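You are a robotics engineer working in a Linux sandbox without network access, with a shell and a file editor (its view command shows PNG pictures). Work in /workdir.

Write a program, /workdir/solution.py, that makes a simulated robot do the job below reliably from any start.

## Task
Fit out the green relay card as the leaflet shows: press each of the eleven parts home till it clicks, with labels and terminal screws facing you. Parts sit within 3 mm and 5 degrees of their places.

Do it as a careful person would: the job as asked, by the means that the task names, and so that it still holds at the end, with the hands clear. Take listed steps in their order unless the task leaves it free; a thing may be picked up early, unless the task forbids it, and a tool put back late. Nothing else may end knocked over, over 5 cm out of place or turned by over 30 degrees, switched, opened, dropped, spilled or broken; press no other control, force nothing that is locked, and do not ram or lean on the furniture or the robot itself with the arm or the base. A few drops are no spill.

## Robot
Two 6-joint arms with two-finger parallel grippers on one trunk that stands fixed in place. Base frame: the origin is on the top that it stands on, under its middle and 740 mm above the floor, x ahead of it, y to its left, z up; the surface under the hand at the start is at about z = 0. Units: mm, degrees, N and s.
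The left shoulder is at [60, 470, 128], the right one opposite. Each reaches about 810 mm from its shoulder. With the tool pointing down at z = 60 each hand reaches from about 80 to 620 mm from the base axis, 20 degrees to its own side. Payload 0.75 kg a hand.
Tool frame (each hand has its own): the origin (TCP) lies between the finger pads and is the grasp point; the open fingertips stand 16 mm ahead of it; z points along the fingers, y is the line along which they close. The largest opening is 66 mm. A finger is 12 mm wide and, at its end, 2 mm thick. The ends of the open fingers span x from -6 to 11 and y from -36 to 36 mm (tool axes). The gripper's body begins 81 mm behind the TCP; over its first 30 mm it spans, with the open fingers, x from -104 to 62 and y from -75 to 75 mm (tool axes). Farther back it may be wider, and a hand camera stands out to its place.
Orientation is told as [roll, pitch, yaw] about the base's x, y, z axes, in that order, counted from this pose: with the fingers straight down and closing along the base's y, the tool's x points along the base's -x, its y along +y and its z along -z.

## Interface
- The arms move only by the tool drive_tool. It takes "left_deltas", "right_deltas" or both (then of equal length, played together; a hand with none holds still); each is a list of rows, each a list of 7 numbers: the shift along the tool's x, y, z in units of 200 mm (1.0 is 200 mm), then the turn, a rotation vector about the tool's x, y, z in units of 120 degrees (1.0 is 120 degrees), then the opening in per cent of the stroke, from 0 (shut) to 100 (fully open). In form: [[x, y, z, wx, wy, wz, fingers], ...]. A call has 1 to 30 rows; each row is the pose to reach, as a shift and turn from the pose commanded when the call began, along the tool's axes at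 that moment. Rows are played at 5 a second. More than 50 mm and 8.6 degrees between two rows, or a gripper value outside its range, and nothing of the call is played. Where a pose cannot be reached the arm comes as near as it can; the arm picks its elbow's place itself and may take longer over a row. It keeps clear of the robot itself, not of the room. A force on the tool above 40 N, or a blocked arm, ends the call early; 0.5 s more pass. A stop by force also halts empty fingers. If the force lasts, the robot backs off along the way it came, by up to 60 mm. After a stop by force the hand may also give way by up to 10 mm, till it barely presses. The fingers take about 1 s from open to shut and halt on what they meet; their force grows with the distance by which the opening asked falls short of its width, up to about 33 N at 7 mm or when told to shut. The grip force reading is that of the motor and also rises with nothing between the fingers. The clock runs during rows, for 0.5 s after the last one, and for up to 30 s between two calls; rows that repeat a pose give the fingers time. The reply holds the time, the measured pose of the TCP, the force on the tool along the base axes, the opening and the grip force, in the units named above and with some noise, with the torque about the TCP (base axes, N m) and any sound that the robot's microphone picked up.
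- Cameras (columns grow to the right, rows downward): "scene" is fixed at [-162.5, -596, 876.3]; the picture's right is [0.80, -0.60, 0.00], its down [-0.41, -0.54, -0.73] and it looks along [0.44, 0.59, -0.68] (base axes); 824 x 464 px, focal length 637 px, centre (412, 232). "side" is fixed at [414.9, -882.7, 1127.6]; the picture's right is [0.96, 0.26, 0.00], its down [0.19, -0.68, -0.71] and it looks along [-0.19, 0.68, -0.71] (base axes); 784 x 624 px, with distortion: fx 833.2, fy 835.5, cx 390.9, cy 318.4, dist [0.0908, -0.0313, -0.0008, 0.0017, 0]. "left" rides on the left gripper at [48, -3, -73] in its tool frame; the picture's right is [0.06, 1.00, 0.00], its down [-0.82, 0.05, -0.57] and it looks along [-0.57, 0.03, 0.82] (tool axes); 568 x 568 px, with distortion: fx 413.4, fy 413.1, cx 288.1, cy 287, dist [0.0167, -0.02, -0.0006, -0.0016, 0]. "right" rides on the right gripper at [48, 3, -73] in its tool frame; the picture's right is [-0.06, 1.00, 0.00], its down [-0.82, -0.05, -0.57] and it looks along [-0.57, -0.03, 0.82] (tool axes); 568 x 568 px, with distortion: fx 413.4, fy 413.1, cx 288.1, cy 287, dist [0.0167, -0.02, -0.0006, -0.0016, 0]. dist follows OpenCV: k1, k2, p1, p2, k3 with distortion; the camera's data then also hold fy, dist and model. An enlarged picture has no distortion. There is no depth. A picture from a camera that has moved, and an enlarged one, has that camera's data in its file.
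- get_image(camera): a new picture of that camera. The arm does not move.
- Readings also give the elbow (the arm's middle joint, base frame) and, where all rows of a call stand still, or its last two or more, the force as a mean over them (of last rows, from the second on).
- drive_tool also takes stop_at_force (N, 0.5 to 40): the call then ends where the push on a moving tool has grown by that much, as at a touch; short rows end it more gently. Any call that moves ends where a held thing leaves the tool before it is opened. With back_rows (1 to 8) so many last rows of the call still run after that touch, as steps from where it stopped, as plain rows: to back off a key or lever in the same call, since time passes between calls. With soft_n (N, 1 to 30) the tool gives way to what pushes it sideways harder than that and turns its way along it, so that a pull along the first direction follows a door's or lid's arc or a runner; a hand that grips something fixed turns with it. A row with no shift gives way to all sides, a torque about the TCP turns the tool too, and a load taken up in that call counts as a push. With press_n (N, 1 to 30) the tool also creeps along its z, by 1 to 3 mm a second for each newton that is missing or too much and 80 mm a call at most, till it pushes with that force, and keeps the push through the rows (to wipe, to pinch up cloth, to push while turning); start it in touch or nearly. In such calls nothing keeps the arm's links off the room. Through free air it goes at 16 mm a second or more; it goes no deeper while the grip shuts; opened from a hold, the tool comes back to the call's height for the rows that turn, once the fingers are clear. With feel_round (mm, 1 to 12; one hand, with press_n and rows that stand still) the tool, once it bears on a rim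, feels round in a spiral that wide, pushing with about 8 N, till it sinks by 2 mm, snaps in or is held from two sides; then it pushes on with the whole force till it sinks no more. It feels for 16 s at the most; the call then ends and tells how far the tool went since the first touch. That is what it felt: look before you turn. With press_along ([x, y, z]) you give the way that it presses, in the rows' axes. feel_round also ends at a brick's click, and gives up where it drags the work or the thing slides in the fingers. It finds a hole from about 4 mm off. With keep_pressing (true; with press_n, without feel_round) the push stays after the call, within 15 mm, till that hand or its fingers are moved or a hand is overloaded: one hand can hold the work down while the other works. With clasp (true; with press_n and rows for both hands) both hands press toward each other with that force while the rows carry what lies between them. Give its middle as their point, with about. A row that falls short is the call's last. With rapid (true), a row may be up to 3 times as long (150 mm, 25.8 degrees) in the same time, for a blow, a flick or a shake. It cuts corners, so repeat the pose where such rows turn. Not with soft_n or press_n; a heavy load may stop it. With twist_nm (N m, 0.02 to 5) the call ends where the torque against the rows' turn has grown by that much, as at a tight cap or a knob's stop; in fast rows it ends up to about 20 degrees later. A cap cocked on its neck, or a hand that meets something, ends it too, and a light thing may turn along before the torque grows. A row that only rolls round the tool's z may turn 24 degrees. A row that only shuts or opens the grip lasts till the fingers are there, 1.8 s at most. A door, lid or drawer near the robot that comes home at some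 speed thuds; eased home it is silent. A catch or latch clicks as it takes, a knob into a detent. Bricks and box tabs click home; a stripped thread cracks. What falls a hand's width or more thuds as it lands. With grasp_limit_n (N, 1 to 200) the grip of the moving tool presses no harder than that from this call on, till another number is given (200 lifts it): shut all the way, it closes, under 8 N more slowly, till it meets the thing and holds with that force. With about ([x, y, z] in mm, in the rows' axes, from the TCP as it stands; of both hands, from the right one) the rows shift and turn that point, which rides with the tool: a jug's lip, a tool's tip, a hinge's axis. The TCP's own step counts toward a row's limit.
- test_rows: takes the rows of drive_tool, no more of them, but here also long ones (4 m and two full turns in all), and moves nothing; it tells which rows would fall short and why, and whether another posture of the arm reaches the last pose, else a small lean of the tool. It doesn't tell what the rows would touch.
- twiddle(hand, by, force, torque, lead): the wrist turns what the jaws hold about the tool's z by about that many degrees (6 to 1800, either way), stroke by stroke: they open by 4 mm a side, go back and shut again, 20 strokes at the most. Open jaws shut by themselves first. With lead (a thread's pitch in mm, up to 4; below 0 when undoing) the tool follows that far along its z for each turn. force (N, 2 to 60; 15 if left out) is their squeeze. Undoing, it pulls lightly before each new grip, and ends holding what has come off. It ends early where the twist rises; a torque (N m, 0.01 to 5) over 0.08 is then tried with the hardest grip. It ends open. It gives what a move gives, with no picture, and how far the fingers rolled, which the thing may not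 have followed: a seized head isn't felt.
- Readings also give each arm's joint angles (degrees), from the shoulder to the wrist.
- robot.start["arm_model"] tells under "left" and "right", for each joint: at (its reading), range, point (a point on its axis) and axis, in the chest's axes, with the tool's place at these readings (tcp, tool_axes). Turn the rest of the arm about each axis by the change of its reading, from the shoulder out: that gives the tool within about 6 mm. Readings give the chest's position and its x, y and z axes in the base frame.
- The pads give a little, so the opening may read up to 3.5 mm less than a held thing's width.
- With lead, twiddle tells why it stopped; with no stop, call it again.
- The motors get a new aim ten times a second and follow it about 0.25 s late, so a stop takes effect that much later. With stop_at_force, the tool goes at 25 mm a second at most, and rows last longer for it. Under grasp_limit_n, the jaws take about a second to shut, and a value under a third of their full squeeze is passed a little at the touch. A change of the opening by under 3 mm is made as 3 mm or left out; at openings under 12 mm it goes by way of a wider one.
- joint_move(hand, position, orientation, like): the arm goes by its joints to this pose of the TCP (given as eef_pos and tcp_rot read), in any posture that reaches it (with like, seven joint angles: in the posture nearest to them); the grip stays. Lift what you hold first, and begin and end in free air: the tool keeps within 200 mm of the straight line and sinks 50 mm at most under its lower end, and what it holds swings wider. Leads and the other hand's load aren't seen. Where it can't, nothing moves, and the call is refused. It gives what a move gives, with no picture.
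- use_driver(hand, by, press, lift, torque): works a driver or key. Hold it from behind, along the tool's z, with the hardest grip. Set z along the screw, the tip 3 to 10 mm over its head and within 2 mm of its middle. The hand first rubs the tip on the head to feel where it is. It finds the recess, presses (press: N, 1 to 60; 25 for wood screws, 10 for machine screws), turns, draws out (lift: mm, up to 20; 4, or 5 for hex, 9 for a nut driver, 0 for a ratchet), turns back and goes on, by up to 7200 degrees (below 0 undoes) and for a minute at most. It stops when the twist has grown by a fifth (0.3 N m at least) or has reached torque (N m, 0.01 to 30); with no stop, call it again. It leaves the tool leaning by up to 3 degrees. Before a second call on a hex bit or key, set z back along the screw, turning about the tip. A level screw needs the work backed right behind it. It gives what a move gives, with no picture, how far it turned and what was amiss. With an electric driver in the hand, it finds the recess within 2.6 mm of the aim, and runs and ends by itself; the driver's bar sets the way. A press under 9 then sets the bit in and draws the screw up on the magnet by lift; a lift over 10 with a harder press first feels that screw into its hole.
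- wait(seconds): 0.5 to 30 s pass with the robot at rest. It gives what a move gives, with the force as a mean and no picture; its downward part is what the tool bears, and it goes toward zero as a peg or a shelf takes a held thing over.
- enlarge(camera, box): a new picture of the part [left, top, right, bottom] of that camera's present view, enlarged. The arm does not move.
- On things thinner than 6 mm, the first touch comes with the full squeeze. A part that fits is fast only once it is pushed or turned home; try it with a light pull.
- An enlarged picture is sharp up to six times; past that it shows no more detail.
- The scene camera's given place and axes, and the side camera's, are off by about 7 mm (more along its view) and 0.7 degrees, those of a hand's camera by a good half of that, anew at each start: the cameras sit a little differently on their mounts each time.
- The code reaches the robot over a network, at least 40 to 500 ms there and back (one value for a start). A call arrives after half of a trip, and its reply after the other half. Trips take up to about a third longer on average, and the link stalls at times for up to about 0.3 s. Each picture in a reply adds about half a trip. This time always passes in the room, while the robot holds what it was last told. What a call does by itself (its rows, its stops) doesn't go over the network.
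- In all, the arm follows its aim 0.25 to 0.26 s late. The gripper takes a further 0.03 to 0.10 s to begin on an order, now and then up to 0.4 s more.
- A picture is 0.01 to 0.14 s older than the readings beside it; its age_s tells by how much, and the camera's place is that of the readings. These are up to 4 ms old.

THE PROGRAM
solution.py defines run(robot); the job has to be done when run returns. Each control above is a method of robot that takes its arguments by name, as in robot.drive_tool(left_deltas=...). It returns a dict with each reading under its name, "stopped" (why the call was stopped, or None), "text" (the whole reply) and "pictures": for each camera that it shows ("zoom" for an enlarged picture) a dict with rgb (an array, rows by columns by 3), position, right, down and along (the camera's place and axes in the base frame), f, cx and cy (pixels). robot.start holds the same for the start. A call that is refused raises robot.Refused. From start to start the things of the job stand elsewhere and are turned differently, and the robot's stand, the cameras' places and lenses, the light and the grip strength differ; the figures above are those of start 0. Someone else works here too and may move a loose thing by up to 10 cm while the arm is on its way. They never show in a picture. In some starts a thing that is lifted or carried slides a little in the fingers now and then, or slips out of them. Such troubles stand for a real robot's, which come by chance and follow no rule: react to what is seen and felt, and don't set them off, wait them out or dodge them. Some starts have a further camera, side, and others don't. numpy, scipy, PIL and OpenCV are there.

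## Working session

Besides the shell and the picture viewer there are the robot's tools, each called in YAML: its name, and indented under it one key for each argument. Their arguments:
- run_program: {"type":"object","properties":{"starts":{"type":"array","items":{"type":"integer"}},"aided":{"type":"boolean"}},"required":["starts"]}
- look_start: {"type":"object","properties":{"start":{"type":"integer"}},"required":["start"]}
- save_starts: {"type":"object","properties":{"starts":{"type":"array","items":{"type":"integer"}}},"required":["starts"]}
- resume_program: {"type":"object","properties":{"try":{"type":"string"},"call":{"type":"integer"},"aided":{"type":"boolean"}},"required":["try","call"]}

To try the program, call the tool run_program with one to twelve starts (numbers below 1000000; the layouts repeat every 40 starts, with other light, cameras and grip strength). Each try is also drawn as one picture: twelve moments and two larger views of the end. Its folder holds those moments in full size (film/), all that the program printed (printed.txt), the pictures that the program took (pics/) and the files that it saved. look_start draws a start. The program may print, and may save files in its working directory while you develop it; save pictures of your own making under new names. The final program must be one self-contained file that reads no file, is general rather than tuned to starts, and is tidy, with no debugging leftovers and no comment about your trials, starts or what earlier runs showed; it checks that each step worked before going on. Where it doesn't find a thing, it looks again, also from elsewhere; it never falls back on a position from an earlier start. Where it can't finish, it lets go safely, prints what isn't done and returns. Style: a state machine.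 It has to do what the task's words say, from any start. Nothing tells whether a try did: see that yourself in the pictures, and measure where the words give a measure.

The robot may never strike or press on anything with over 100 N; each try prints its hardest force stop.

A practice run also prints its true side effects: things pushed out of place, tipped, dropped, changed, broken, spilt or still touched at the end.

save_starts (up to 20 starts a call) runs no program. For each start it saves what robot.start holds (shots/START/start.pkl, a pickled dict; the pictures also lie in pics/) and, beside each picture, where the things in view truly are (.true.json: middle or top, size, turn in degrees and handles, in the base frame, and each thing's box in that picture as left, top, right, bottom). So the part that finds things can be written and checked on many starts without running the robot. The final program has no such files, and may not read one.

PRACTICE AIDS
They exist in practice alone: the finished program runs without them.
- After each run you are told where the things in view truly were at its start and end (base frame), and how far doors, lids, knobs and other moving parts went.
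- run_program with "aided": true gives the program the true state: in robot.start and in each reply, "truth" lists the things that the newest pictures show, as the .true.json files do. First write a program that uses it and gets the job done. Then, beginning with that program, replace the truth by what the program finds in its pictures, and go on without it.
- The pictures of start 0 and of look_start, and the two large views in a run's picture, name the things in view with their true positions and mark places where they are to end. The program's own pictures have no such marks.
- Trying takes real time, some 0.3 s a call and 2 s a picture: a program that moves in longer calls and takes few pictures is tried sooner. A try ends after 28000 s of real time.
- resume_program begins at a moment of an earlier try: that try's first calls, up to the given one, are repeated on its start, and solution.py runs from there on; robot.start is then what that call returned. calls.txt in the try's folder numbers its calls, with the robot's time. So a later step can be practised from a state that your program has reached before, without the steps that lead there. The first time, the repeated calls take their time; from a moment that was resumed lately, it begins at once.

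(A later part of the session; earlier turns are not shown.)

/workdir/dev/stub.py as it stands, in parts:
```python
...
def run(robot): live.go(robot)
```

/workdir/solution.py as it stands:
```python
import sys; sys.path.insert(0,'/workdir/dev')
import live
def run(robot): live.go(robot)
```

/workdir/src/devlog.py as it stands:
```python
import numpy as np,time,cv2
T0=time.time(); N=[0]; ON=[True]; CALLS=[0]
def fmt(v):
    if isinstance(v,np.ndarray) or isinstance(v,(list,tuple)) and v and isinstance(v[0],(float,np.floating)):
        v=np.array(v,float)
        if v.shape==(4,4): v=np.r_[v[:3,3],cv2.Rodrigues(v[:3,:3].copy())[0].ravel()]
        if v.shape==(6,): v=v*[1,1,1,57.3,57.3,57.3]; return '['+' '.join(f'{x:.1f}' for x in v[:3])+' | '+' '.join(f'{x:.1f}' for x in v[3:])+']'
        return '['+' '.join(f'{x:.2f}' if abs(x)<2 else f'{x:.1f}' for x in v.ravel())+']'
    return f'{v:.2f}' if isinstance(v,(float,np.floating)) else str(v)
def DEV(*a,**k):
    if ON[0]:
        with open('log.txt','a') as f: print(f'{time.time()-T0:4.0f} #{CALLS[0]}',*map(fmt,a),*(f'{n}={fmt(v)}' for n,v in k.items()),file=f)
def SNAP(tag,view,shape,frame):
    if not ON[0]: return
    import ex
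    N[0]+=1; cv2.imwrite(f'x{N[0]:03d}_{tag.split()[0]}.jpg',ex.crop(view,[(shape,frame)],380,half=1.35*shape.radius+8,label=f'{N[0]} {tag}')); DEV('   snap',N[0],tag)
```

```bash
cd /workdir; for s in 160 166 170 171 172 174; do echo == $s; cut -c1-150 runs/037_start$s/log.txt | tail -4; cat runs/037_start$s/printed.txt; done; for s in 162 167 177 181; do echo == $s; ls -la --time-style=full-iso runs/037_start$s/solution.py runs/037_start$s/printed.txt | awk '{print $7}' | tr '\n' ' '; head -20 runs/037_start$s/log.txt | cut -c1-40 | awk '{print $1,$2}' | tr '\n' ';'; echo; done; for d in runs/036*; do ls -la --time-style=full-iso $d/solution.py $d/printed.txt | awk '{print substr($7,1,8)}' | tr '\n' ' '; echo $d; done; dmesg 2>/dev/null | tail -5
```

```text
== 160
   0 #0 == SURVEY None
== 166
 153 #68 spotted timer module 0.74 [63.4 287.0 -1.0 | -0.6 -0.1 55.4]
 182 #68 spotted relay 0.75 [317.7 277.1 -0.2 | -0.1 0.9 93.9]
 182 #68 spotted relay 0.68 [135.3 263.6 0.4 | -0.7 -0.3 92.2]
 182 #68 spotted relay 0.66 [386.5 57.2 2.6 | -0.2 0.3 -177.6]
== 170
1011 #68 spotted green terminal block 0.76 [389.7 -192.4 7.0 | 60.9 -70.1 -78.8]
1048 #68 spotted orange terminal block 0.72 [113.9 -45.4 0.1 | -0.6 -0.5 8.3]
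1060 #68 spotted red fuse 0.86 [326.9 -177.6 2.9 | -127.2 0.6 125.6]
1072 #68 spotted beige fuse 0.84 [254.9 -43.7 2.9 | -42.7 81.8 44.3]
== 171
   0 #0 == SURVEY None
  62 #31 TROUBLE there is no clear way
  62 #31 == RECOVER None
  62 #31 == SURVEY None
work place: there is no clear way
== 172
1037 #68 spotted relay 0.71 [165.6 193.4 0.9 | -1.2 -0.6 -154.8]
1038 #68 spotted relay 0.69 [280.5 277.4 0.4 | 0.1 0.5 -123.0]
1038 #68 spotted relay 0.65 [119.0 316.5 -0.1 | 0.5 -0.3 -31.4]
1042 #68 spotted green terminal block 0.75 [202.4 -95.6 12.4 | 24.4 -137.0 -100.4]
== 174
   0 #0 == SURVEY None
1026 #69 spotted processor module 0.66 [219.2 447.8 0.5 | 1.2 -0.3 -12.4]
1044 #69 spotted timer module 0.77 [209.4 273.6 -0.2 | 0.0 0.3 -141.0]
== 162
17:01:43.076706347 16:23:40.139891844 0 #0;144 #68;149 #68;167 #68;167 #68;168 #68;174 #68;180 #68;186 #68;1014 #68;1029 #68;1075 #68;1075 #68;1075 #68;1075 #68;1087 #74;1092 #74;1092 #74;1092 #74;1093 #74;
== 167
17:00:21.804702919 16:23:38.881888914 0 #0;126 #68;128 #68;153 #68;153 #68;153 #68;159 #68;163 #68;168 #68;1038 #68;1056 #68;1065 #68;1065 #68;1065 #68;1065 #68;1078 #74;1085 #74;1085 #74;1085 #74;1086 #74;
== 177
17:04:54.380714416 16:24:38.506303171 0 #0;1046 #68;1049 #68;1071 #68;1071 #68;1072 #68;1079 #68;1091 #68;1096 #68;1098 #68;1102 #68;1103 #68;1103 #68;1103 #68;1103 #68;1113 #74;1116 #74;1116 #74;1116 #74;1116 #74;
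== 181
17:11:58.740732315 16:24:38.038005436 0 #0;999 #72;1015 #72;1036 #72;1036 #72;1036 #72;1047 #72;1056 #72;1058 #72;1063 #72;1068 #72;1070 #72;1070 #72;1070 #72;1070 #72;1080 #78;1084 #78;1084 #78;1094 #82;1100 #82;
16:05:08 15:48:02 runs/036_start121
16:04:58 15:48:33 runs/036_start123
16:06:35 15:48:59 runs/036_start125
16:04:35 15:48:03 runs/036_start128
16:05:09 15:48:32 runs/036_start129
16:04:14 15:48:32 runs/036_start133
16:03:03 15:48:04 runs/036_start135
16:06:07 15:48:59 runs/036_start138
16:14:45 15:48:02 runs/036_start142
16:06:13 15:48:31 runs/036_start159
```

```bash
cd /workdir/dev; cat t_det.py; python - <<'E'
import subprocess,resource,time
t=time.time(); subprocess.run(['python','t_det.py','036_start142']); print(resource.getrusage(resource.RUSAGE_CHILDREN).ru_maxrss/1024,'MB',time.time()-t)
E
```

```text
from live import *
import s72_seek
devlog.ON[0]=False
for d in sorted(sum((glob.glob(f'/workdir/runs/{r}*') for r in sys.argv[1:]),[])):
    run=d.split('/')[-1]; b,shots=survey_of(run); T=truth(int(run.split('start')[1])); o=[]; t0=time.time()
    def note(tag,name,r,F):
        e=norm(np.array([t['centre'] for t in T if name in t['name']])-apply(F,KIND[name].shape.middle)).min()
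        o.append(f"{name[:4].strip()}{r:.2f}{'' if e<18 else 'WRONG'}".replace('0.','.'))
    s72_seek.DEV=note
    spot_parts(b,shots,.45); print(run,len(o),round(time.time()-t0),*o,flush=True)
036_start142 11 77 proc.71 time.69 rela.75 rela.74 rela.57 gree.69 oran.54 red.61 beig.64 grey.78 fuse.75
403.14453125 MB 77.5714898109436
```

```bash
cd /workdir/src; cat s00_head.py s30_vision.py s65_find.py
```

```text
"""Fits out the relay card: finds each part, carries it to its socket and presses it home.

Lengths are in mm, forces in N and angles in radians unless a name says otherwise.
A pose is a 4 x 4 matrix.  The card's frame has x to the robot's right, y away from it
and z up; a seated part has the same axes, with its origin under its middle.
"""
import itertools
from dataclasses import dataclass, field
from enum import Enum, auto
from functools import partial

import cv2
import numpy as np
from scipy.spatial import ConvexHull
from scipy.spatial.transform import Rotation

from devlog import DEV, SNAP

cv2.setNumThreads(1)

DEG = np.pi / 180
EX, EY, EZ = np.eye(3)


# ---------------------------------------------------------------- geometry

def rot(vector):
    return cv2.Rodrigues(np.asarray(vector, float))[0]


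def rotvec(matrix):
    return Rotation.from_matrix(matrix).as_rotvec()


def pose(axes=None, origin=(0, 0, 0)):
    result = np.eye(4)
    if axes is not None:
        result[:3, :3] = axes
    result[:3, 3] = origin
    return result


def shift(*vector):
    return pose(None, np.ravel(vector))


def turn(vector):
    return pose(rot(vector))


def inv(frame):
    return pose(frame[:3, :3].T, -frame[:3, :3].T @ frame[:3, 3])


def apply(frame, points):
    return np.asarray(points) @ frame[:3, :3].T + frame[:3, 3]


def nudge(frame, step):
    """The frame shifted by step[:3] and turned about its own origin by step[3:]."""
    return pose(rot(step[3:]) @ frame[:3, :3], frame[:3, 3] + step[:3])


def difference(frame, start):
    """The step that nudges start onto frame."""
    return np.r_[frame[:3, 3] - start[:3, 3], rotvec(frame[:3, :3] @ start[:3, :3].T)]


def norm(vectors):
    return np.linalg.norm(vectors, axis=-1)


def unit(vectors):
    return vectors / np.maximum(norm(vectors), 1e-9)[..., None]


def dot(a, b):
    return np.einsum('...i,...i->...', a, b)


def apart(a, b):
    """Distance and angle between two poses."""
    step = difference(a, b)
    return norm(step[:3]), norm(step[3:])
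from s10_shape import *


# ---------------------------------------------------------------- pictures and edge fitting

DARK_FLOOR = 14.0
LOG_PALETTE = np.log(np.array(list(PALETTE.values()) + [(90, 90, 90)], np.float32) + DARK_FLOOR)
BRIGHTNESS = LOG_PALETTE.mean(1)
HUE = LOG_PALETTE - BRIGHTNESS[:, None]


def likeness(pixels, colour, light=1.0):
    """How well log-colour pixels (0 to 1) suit a palette colour on a face lit that well."""
    bright = pixels.mean(-1)
    hue, wanted = pixels - bright[..., None], HUE[colour]
    depth = dot(wanted, wanted)
    share = np.clip(dot(hue, wanted) / (depth + 1e-6), 0.5, 1.4)
    miss = dot(hue, hue) - 2 * share * dot(hue, wanted) + share ** 2 * depth
    excess = bright - BRIGHTNESS[colour]
    black = colour == COLOUR['black']
    lowest = np.where(black, -9, -1.25 + 0.6 * np.clip(light, 0, 1))
    beyond = np.maximum(np.maximum(excess - 0.45, lowest - excess), 0)
    spread = 0.075 + 0.1 * black + 0.12 * np.sqrt(depth) + 0.2 * np.maximum(4.1 - bright, 0)
    return np.exp(-miss / (2 * spread ** 2) - (beyond / 0.25) ** 2 / 2)


class Picture:
    """An undistorted picture in log colours, at several sizes."""

    def __init__(self, data, balance=(1, 1, 1)):
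        self.f, self.centre = data['f'], np.array([data['cx'], data['cy']]) - 0.5
        rgb = data['rgb']
        if 'dist' in data:
            lens = np.array([[self.f, 0, self.centre[0]], [0, data['fy'], self.centre[1]], [0, 0, 1]])
            square = lens.copy()
            square[1, 1] = self.f
            maps = cv2.initUndistortRectifyMap(lens, np.array(data['dist']), None, square, rgb.shape[1::-1], cv2.CV_32F)
            rgb = cv2.remap(rgb, *maps, cv2.INTER_CUBIC, borderMode=cv2.BORDER_REPLICATE)
        self.rgb, self.size = rgb, np.array(rgb.shape[1::-1])
        self.set_balance(balance)

    def set_balance(self, balance):
        self.balance, self._blurred = np.array(balance, np.float32), {}

    def blurred(self, step):
        """The picture smoothed for sampling every step pixels."""
        level = max(0, round(2 * np.log2(step)))
        if level not in self._blurred:
            self._blurred[level] = cv2.GaussianBlur(self.rgb * self.balance, (0, 0), 0.3 + 0.4 * 2 ** (level / 2))
        return self._blurred[level]

    def pixels(self, points):
        return self.centre + self.f * points[..., :2] / np.maximum(points[..., 2:], 1e-3)

    def holds(self, points, margin=4):
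        at = self.pixels(points)
        return ((at > margin) & (at < self.size - 1 - margin)).all(-1)

    def sample(self, at, step):
        flat = at.reshape(-1, at.shape[-2], 2).astype(np.float32)
        values = cv2.remap(self.blurred(step), flat, None, cv2.INTER_LINEAR, borderMode=cv2.BORDER_REPLICATE)
        return values.reshape(*at.shape[:-1], 3)


@dataclass
class View:
    """Pictures from one camera pose, with the things (shape, pose, margin) that hide others."""
    camera: np.ndarray
    pictures: list
    blockers: list = field(default_factory=list)

    def unhidden(self, points):
        """Which base-frame points have no blocker in front of them."""
        free = np.ones(len(points), bool)
        for shape, frame, margin in self.blockers:
            back = inv(frame)
            eye = apply(back, self.camera[:3, 3])
            sight = apply(back, points) - eye
            free &= shape.cast(eye, unit(sight), margin, False)[0] > norm(sight)
        return free

    def outline(self, shape, frame, spacing):
        outline = shape.outline(apply(inv(frame), self.camera[:3, 3]), frame[2, :3], spacing)
        seen = apply(inv(self.camera) @ frame, outline.points)
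        outline = outline.only(np.any([picture.holds(seen) for picture in self.pictures], 0))
        return outline.only(self.unhidden(apply(frame, outline.points)))

    def colours(self, points, step=2):
        """The log colours in which base-frame points show, and which of them do show."""
        picture, seen = self.pictures[0], apply(inv(self.camera), points)
        shown = picture.holds(seen)
        shown[shown] = self.unhidden(points[shown])
        return np.log(picture.sample(picture.pixels(seen), step) + DARK_FLOOR), shown

    def colour_match(self, shape, frame, colour=None):
        """How well (0 to 1) a shape has the colours that the picture shows, with none of colour left over."""
        eye = apply(inv(frame), self.camera[:3, 3])
        across = np.linalg.svd([shape.middle - eye])[2][1:]
        steps = np.linspace(-1.2, 1.2, 36) * shape.radius
        grid = shape.middle + np.stack(np.meshgrid(steps, steps), -1).reshape(-1, 2) @ across
        rays = unit(grid - eye)
        distance, hit, normal = shape.cast(eye, rays)
        grid[hit >= 0] = eye + rays[hit >= 0] * distance[hit >= 0, None]
        pixels, shown = self.colours(apply(frame, grid), 1)
        inside = shown & (hit >= 0)
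        suits = likeness(pixels, shape.colours[hit], normal @ frame[2, :3] / 2)
        left_over = 0
        if colour:
            beside = cv2.dilate((hit >= 0).reshape(36, 36).astype(np.uint8), np.ones((3, 3))).ravel() == 0
            left_over = (likeness(pixels, COLOUR[colour], 0.3)[beside] > 0.7).sum()
        return suits @ inside / (inside.sum() + min(left_over, inside.sum()) + 1)


def edge_scores(profiles, outline, half_widths):
    """For colour profiles across edge points: the edge strength and its merit at each step."""
    logs = np.log(profiles + DARK_FLOOR)
    change = (profiles[:, 3:-1] - profiles[:, 1:-3]) / (0.5 * (profiles[:, 4:] + profiles[:, :-4]) + DARK_FLOOR)
    strength, lighter = np.sqrt(dot(change, change) / 3), change.mean(-1)
    sharpness = norm(profiles[:, 3:-1] - profiles[:, 1:-3])
    inside, outside = outline.inside[:, None], outline.outside[:, None]
    glossy = (COLOUR['board'], COLOUR['steel'], UNKNOWN)
    suits_in = likeness(logs[:, :-4], inside, outline.light_inside[:, None])
    suits_in = np.where(np.isin(inside, glossy), 0.5 + 0.5 * suits_in, suits_in)
    darker = np.clip((logs[:, 4:] - logs[:, :-4]).max(-1) / 0.6, 0, 0.9)
    suits_in = np.maximum(suits_in, darker * (inside == COLOUR['black']) * ~np.isin(outside, glossy))
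    suits_out = np.where(np.isin(outside, glossy),
                         1 - 0.5 * likeness(logs[:, 4:], inside, 0.0),
                         likeness(logs[:, 4:], outside, outline.light_outside[:, None]))
    merit = strength / (strength + 0.08) * (0.1 + 0.9 * suits_in) * (0.2 + 0.8 * suits_out)
    shade = np.where(outline.inside == outline.outside, outline.light_outside - outline.light_inside, 0)
    shade = shade + 2.0 * (outline.inside == COLOUR['black']) - 2.0 * (outline.outside == COLOUR['black'])
    merit *= np.where(lighter * np.where(np.abs(shade) > 0.6, shade, 0)[:, None] < 0, 0.4, 1)

    lines = np.flatnonzero(outline.width > 0)
    if len(lines):
        steps = np.arange(strength.shape[1], dtype=np.float32)
        rows = np.repeat(np.arange(len(lines), dtype=np.float32)[:, None], len(steps), 1)
        half = np.maximum(half_widths[lines, None], 1.1).astype(np.float32)
        slope = np.dstack([lighter[lines], (profiles[lines, 3:-1] - profiles[lines, 1:-3]).mean(-1)]).astype(np.float32)
        rise = np.maximum(cv2.remap(slope, steps - half, rows, cv2.INTER_LINEAR), 0)
        fall = np.maximum(-cv2.remap(slope, steps + half, rows, cv2.INTER_LINEAR), 0)
        sharpness[lines] = (np.sqrt(rise[..., 1]) + np.sqrt(fall[..., 1])) ** 2
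        flanks = rise[..., 0] / (rise[..., 0] + 0.06) + fall[..., 0] / (fall[..., 0] + 0.06)
        merit[lines] = 0.55 * flanks * (0.5 + 0.5 * likeness(logs[lines, 2:-2], COLOUR['white'], 0.0))
    return sharpness, merit


def find_edges(view, frame, outline, reach):
    """Seeks each edge point within reach mm.

    Gives the planes (normals, through the camera) that the edges were seen in, their merit
    and how many mm one search step was.
    """
    to_camera = inv(view.camera) @ frame
    points = apply(to_camera, outline.points)
    planes, merits, grains = np.zeros_like(points), np.zeros(len(points)), np.ones(len(points))
    left = np.ones(len(points), bool)
    for picture in sorted(view.pictures, key=lambda p: -p.f):
        chosen = np.flatnonzero(left & picture.holds(points))
        if not len(chosen):
            continue
        left[chosen] = False
        part, seen = outline.only(chosen), points[chosen]
        at, scale = picture.pixels(seen), picture.f / seen[:, 2]
        along = unit(picture.pixels(seen + 0.1 * part.along @ to_camera[:3, :3].T) - at)
        across = along[:, ::-1] * (1, -1)
        across *= np.sign(dot(across, picture.pixels(seen + 0.1 * part.outward @ to_camera[:3, :3].T) - at))[:, None]
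        span = reach * np.median(scale)
        step = max(1.0, span / 9)
        half_widths = part.width * scale / step / 2
        count = int(max(2.0, span / step) + half_widths.max()) + 2
        offsets = np.arange(-count - 2, count + 3) * step
        grid = (at[:, None, None] + (np.array([-1.5, 0, 1.5]) * step)[:, None, None] * along[:, None, None]
                + offsets[:, None] * across[:, None, None])
        sharpness, merit = edge_scores(picture.sample(grid, step).mean(1), part, half_widths)
        peaks = (sharpness[:, 1:-1] >= sharpness[:, :-2]) & (sharpness[:, 1:-1] > sharpness[:, 2:])
        nearness = np.exp(-0.5 * (offsets[3:-3] / max(span, 2.0)) ** 2)
        best, rows = (merit[:, 1:-1] * peaks * nearness).argmax(1) + 1, np.arange(len(chosen))
        before, top, after = (sharpness[rows, best + k] for k in (-1, 0, 1))
        fine = np.clip(0.5 * (after - before) / np.maximum(2 * top - before - after, 1e-6), -0.5, 0.5)
        found = at + (offsets[best + 2] + fine * step)[:, None] * across
        planes[chosen] = unit(np.c_[across, -dot(across, found - picture.centre) / picture.f])
        merits[chosen], grains[chosen] = merit[rows, best] * peaks[rows, best - 1], step / scale
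    return planes @ view.camera[:3, :3].T, merits, grains


@dataclass
class Fit:
    """A shape's pose as found in a view."""
    frame: np.ndarray
    quality: float = 0.0
    support: float = 0.0
    information: np.ndarray = None


def belief(shifts, turns, axes=None):
    """The weight matrix for a pose that is known within these spreads along these axes."""
    axes = np.kron(np.eye(2), np.eye(3) if axes is None else axes)
    return axes @ np.diag(np.r_[np.broadcast_to(shifts, 3), np.broadcast_to(turns, 3)] ** -2.0) @ axes.T


def fit_shape(views, shape, frame, reaches, spacing, prior, expected=None):
    """Moves a shape's pose till its edges lie on those of the pictures."""
    expected = frame if expected is None else expected
    result = Fit(frame, information=prior)
    for reach in reaches:
        found = []
        for view in views:
            outline = view.outline(shape, frame, max(spacing, 0.7 * reach))
            planes, merits, grains = find_edges(view, frame, outline, reach)
            found.append((outline.points, planes, planes @ view.camera[:3, 3], merits, grains, outline.crease))
        points, planes, levels, merits, grains, crease = (np.concatenate(column) for column in zip(*found))
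        if len(points) < 8:
            return Fit(frame, information=prior)
        noise = np.hypot(0.6 * grains, 0.08) * np.where(crease, 2, 1)
        trust = np.clip((merits - 0.08) / 0.4, 0, 1) ** 2 / noise ** 2 * min(1, max(spacing, 0.7 * reach) / 6)
        for shrink in (1.0, 0.7, 0.5, 0.35, 0.35):
            arms = points @ frame[:3, :3].T
            errors = dot(planes, arms + frame[:3, 3]) - levels
            weights = trust / (1 + (errors / np.maximum(shrink * reach, 0.7 * grains)) ** 2) ** 2
            slopes = np.c_[planes, np.cross(arms, planes)]
            information = (slopes.T * weights) @ slopes + prior
            pull = slopes.T @ (weights * errors) + prior @ difference(frame, expected)
            frame = nudge(frame, -np.linalg.solve(information, pull))
        errors = dot(planes, apply(frame, points)) - levels
        agree = np.clip(merits / 0.45, 0, 1) * np.exp(-0.5 * (errors / np.hypot(0.6 * grains, 0.25)) ** 2)
        worth = np.where(crease, 0.4, 1)
        result = Fit(frame, agree @ worth / worth.sum(), agree @ worth * max(spacing, 0.7 * reach), information)
    return result


class Window:
    """A part of a picture at a given grain (mm a pixel), for sliding outlines over it."""

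    DIRECTIONS = 16

    def __init__(self, view, picture, middle, half, grain):
        self.view, self.grain = view, grain
        sight = middle - view.camera[:3, 3]
        ahead = unit(sight)
        right = unit(np.cross(view.camera[:3, 1], ahead))
        self.camera = pose(np.c_[right, np.cross(ahead, right), ahead], view.camera[:3, 3])
        self.f, self.half = norm(sight) / grain, int(half / grain)
        steps = np.arange(-self.half, self.half + 1)
        points = self.rays(np.stack(np.meshgrid(steps, steps), -1) + self.half) * norm(sight) + self.camera[:3, 3]
        seen = apply(inv(view.camera), points)
        self.rgb = picture.sample(picture.pixels(seen), max(1.0, picture.f / self.f))
        self.logs = np.log(self.rgb + DARK_FLOOR)
        coarse = points[::4, ::4]
        free = view.unhidden(coarse.reshape(-1, 3)).reshape(coarse.shape[:2])
        self.valid = picture.holds(seen, 1) & free.repeat(4, 0).repeat(4, 1)[:len(steps), :len(steps)]
        self._maps = {}

    def rays(self, pixels):
        """Base-frame directions through these pixels."""
        flat = (pixels - self.half) / self.f
        return unit(np.concatenate([flat, np.ones_like(flat[..., :1])], -1)) @ self.camera[:3, :3].T

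    def pixels(self, points):
        seen = apply(inv(self.camera), points)
        return self.half + self.f * seen[..., :2] / seen[..., 2:]

    def map(self, colour, direction):
        """How well each pixel suits a colour (direction -1), its edge, or a bright line (colour -1)."""
        if (colour, direction) not in self._maps:
            if direction < 0:
                values, unseen = likeness(self.logs, colour, 0.3), 0.3
            else:
                values, unseen = self.edge_map(colour, direction), 0.15
            self._maps[colour, direction] = np.where(self.valid, values, unseen).astype(np.float32)
        return self._maps[colour, direction]

    def edge_map(self, colour, direction):
        angle = direction * 2 * np.pi / self.DIRECTIONS
        outward = np.array([np.cos(angle), np.sin(angle)])

        def beside(image, offset):
            return cv2.warpAffine(image, np.c_[np.eye(2), -offset], image.shape[1::-1], borderMode=cv2.BORDER_REPLICATE)

        key = 'slope', direction % (self.DIRECTIONS // 2)
        if key not in self._maps:
            across, along = (norm(beside(self.logs, way) - beside(self.logs, -way))
                             for way in (outward, outward[::-1] * (1, -1)))
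            self._maps[key] = np.maximum(across - 1.2 * along, 0) / (across + 0.14)
        if colour < 0:
            bright = self.logs.mean(-1)
            ridge = np.maximum(bright - np.maximum(beside(bright, 1.7 * outward), beside(bright, -1.7 * outward)), 0)
            values = np.maximum(ridge / (ridge + 0.04), 0.6 * self._maps[key])
        else:
            suits = self.map(colour, -1)
            if colour == COLOUR['black']:
                strongest = self.logs.max(-1)
                suits = np.maximum(0.7 * suits, np.clip((cv2.dilate(strongest, np.ones((5, 5))) - strongest) / 0.5, 0, 0.9))
            values = (self._maps[key] * (0.15 + 0.85 * beside(suits, -1.5 * outward))
                      * (1 - 0.4 * beside(suits, 1.5 * outward)))
        return cv2.GaussianBlur(cv2.dilate(values, np.ones((3, 3))), (0, 0), 0.7)

    def surface(self, shape, frame, count=11):
        """A grid of pixels over the shape, and the colour that each should show."""
        at = self.pixels(apply(frame, shape.corners))
        axes = np.linspace(at.min(0), at.max(0), count + 2)[1:-1]
        grid = np.stack(np.meshgrid(*axes.T), -1).reshape(-1, 2)
        hit = shape.cast(apply(inv(frame), self.camera[:3, 3]), self.rays(grid) @ frame[:3, :3])[1]
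        return grid[hit >= 0], shape.colours[hit[hit >= 0]]

    def slide(self, pixels, colours, directions, weights, span):
        """The weighted mean of the maps under these pixels, for every shift up to span."""
        size = 2 * span + 1
        corners = np.clip(np.round(pixels).astype(int) - span, 0, 2 * self.half + 1 - size)
        total = np.zeros((size, size), np.float32)
        for (u, v), colour, direction, weight in zip(corners.tolist(), colours.tolist(), directions.tolist(),
                                                     weights.tolist()):
            cv2.scaleAdd(self.map(colour, direction)[v:v + size, u:u + size], weight, total, total)
        return total / max(weights.sum(), 1)

    def scores(self, shape, frame, radius):
        """How well the shape suits the picture at every shift up to radius mm."""
        span = int(radius / self.grain)
        outline = shape.outline(apply(inv(frame), self.camera[:3, 3]), frame[2, :3], 3 * self.grain)
        at = self.pixels(apply(frame, outline.points))
        outward = unit(self.pixels(apply(frame, outline.points + 0.1 * outline.outward)) - at)
        directions = np.round(np.arctan2(outward[:, 1], outward[:, 0]) / (2 * np.pi) * self.DIRECTIONS).astype(int)
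        edges = self.slide(at, np.where(outline.width > 0, -1, outline.inside), directions % self.DIRECTIONS,
                           np.where(outline.crease, 0.4, 1.0), span)
        grid, colours = self.surface(shape, frame)
        if not len(grid):
            return edges
        return 0.7 * edges + 0.3 * self.slide(grid, colours, np.full(len(grid), -1), np.ones(len(grid)), span)

    def match(self, shape, frame, radius):
        """The best score within radius mm, and the pose, shifted level, that has it."""
        scores = self.scores(shape, frame, radius)
        _, best, _, place = cv2.minMaxLoc(scores)
        return best, self.shifted(shape, frame, np.array(place) - len(scores) // 2)

    def shifted(self, shape, frame, offset):
        middle, eye = apply(frame, shape.middle), self.camera[:3, 3]
        ray = self.rays(self.pixels(middle) + offset)
        return shift(eye + ray * (middle[2] - eye[2]) / ray[2] - middle) @ frame
from s60_motion import *


# ---------------------------------------------------------------- finding large things

TABLE = np.array([(-30, -400), (600, 560)])
PLAN_GRAIN = 4.0
PLAN = np.stack(np.meshgrid(np.arange(-60, 660, PLAN_GRAIN), np.arange(-640, 640, PLAN_GRAIN)), -1)


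def colour_plan(shots, colour, height):
    """A plan of the table: where a colour shows at that height (up to 1) and where not (down to -1)."""
    points = np.dstack([PLAN, np.full(PLAN.shape[:2], height)])
    total, count = np.zeros((2, *PLAN.shape[:2]), np.float32)
    for shot in shots:
        pixels, valid = shot.colours(points)
        valid &= norm(points - shot.camera[:3, 3]) < 600
        total += valid * (2 * likeness(pixels, COLOUR[colour]) - 1)
        count += valid
    return total / np.maximum(count, 1)


def find_slab(plan, size, yaws):
    """The score and pose of the rectangle that stands out best in a colour plan."""
    steps = np.arange(-int(norm(size) / 2 / PLAN_GRAIN) - 5, int(norm(size) / 2 / PLAN_GRAIN) + 6) * PLAN_GRAIN
    grid = np.stack(np.meshgrid(steps, steps), -1)
    found = []
    for yaw in yaws:
        beyond = (np.abs(grid @ rot(EZ * yaw)[:2, :2]) - np.array(size) / 2).max(-1)
        inside, ring = beyond <= 0, (beyond > 2) & (beyond < 18)
        _, score, _, (column, row) = cv2.minMaxLoc(cv2.filter2D(
            plan, -1, 0.6 * inside / inside.sum() - 0.4 * ring / ring.sum(), borderType=cv2.BORDER_CONSTANT))
        found.append((score, pose(rot(EZ * yaw), (*PLAN[row, column], 0))))
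    return max(found, key=lambda entry: entry[0])


def find_card(shot, expected):
    """The card in a shot that shows most of it, or None."""
    def guesses():
        if expected is not None:
            yield expected
        slab = find_slab(colour_plan([shot], 'board', BOARD_TOP), (240, 170), np.arange(0, 180, 6) * DEG)[1]
        for offset in ((0, 0, 0), (0, 0, 20), (0, 0, -20), (0, 15, 0), (0, -15, 0)):
            yield slab @ shift(offset)
            yield slab @ turn(EZ * np.pi) @ shift(offset)

    for guess in guesses():
        fit = fit_shape([shot], CARD, guess, [20, 16, 12, 8, 4, 2, 1], 2, belief(30, 0.1))
        if fit.quality > 0.35:
            fit = fit_shape([shot], CARD, fit.frame, [6, 4, 2, 1, 1], 2, belief(30, 0.1))
        if fit.quality > 0.62 and fit.support > 600:
            return fit
    return None


def colour_balance(shot, card):
    """The gains that take a camera's colour cast out, going by the grey sockets."""
    points = np.array([(x + step, 55, 26) for x in SOCKETS_X for step in range(-16, 17, 4)])
    pixels, shown = shot.colours(apply(card, points))
    if shown.sum() < 8:
        return shot.pictures[0].balance
    colour = np.median(pixels[shown], 0)
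    return shot.pictures[0].balance * np.exp(HUE[COLOUR['socket']] - colour + colour.mean())


def find_box(shots, shape, colour):
    """The holder or the tray, or None."""
    plan = colour_plan(shots, colour, 0.85 * shape.high[2])
    score, frame = find_slab(plan, (shape.high - shape.low)[:2], np.arange(0, 180, 5) * DEG)
    if score < 0.45:
        return None
    return Thing(shape, fit_shape(shots, shape, frame, [8, 5, 3, 2], 4, belief((10, 10, 0.1), (1e-3, 1e-3, 0.2))).frame)


def find_leaflets(shots, card):
    """The leaflets that stand behind the card, and the wall behind them."""
    behind = PLAN[..., 0] - card[0, 3]
    plan = colour_plan(shots, 'white', 3) * (behind > 100) * (behind < 270) * (PLAN[..., 1] < card[1, 3] + 305)
    things = []
    while len(things) < 2:
        score, foot = find_slab(plan, (12, 420), np.arange(-8, 9) * DEG)
        if things and score < 0.04:
            break
        things.append(Thing(LEAFLET, foot @ shift(-7, 0, 0) @ LEAFLET_SLOPE))
        plan = plan * (np.abs(PLAN[..., 1] - foot[1, 3]) > 330)
    return things + [Thing(WALL, shift(things[0].frame[0, 3] + 185, 0, 0))]
```

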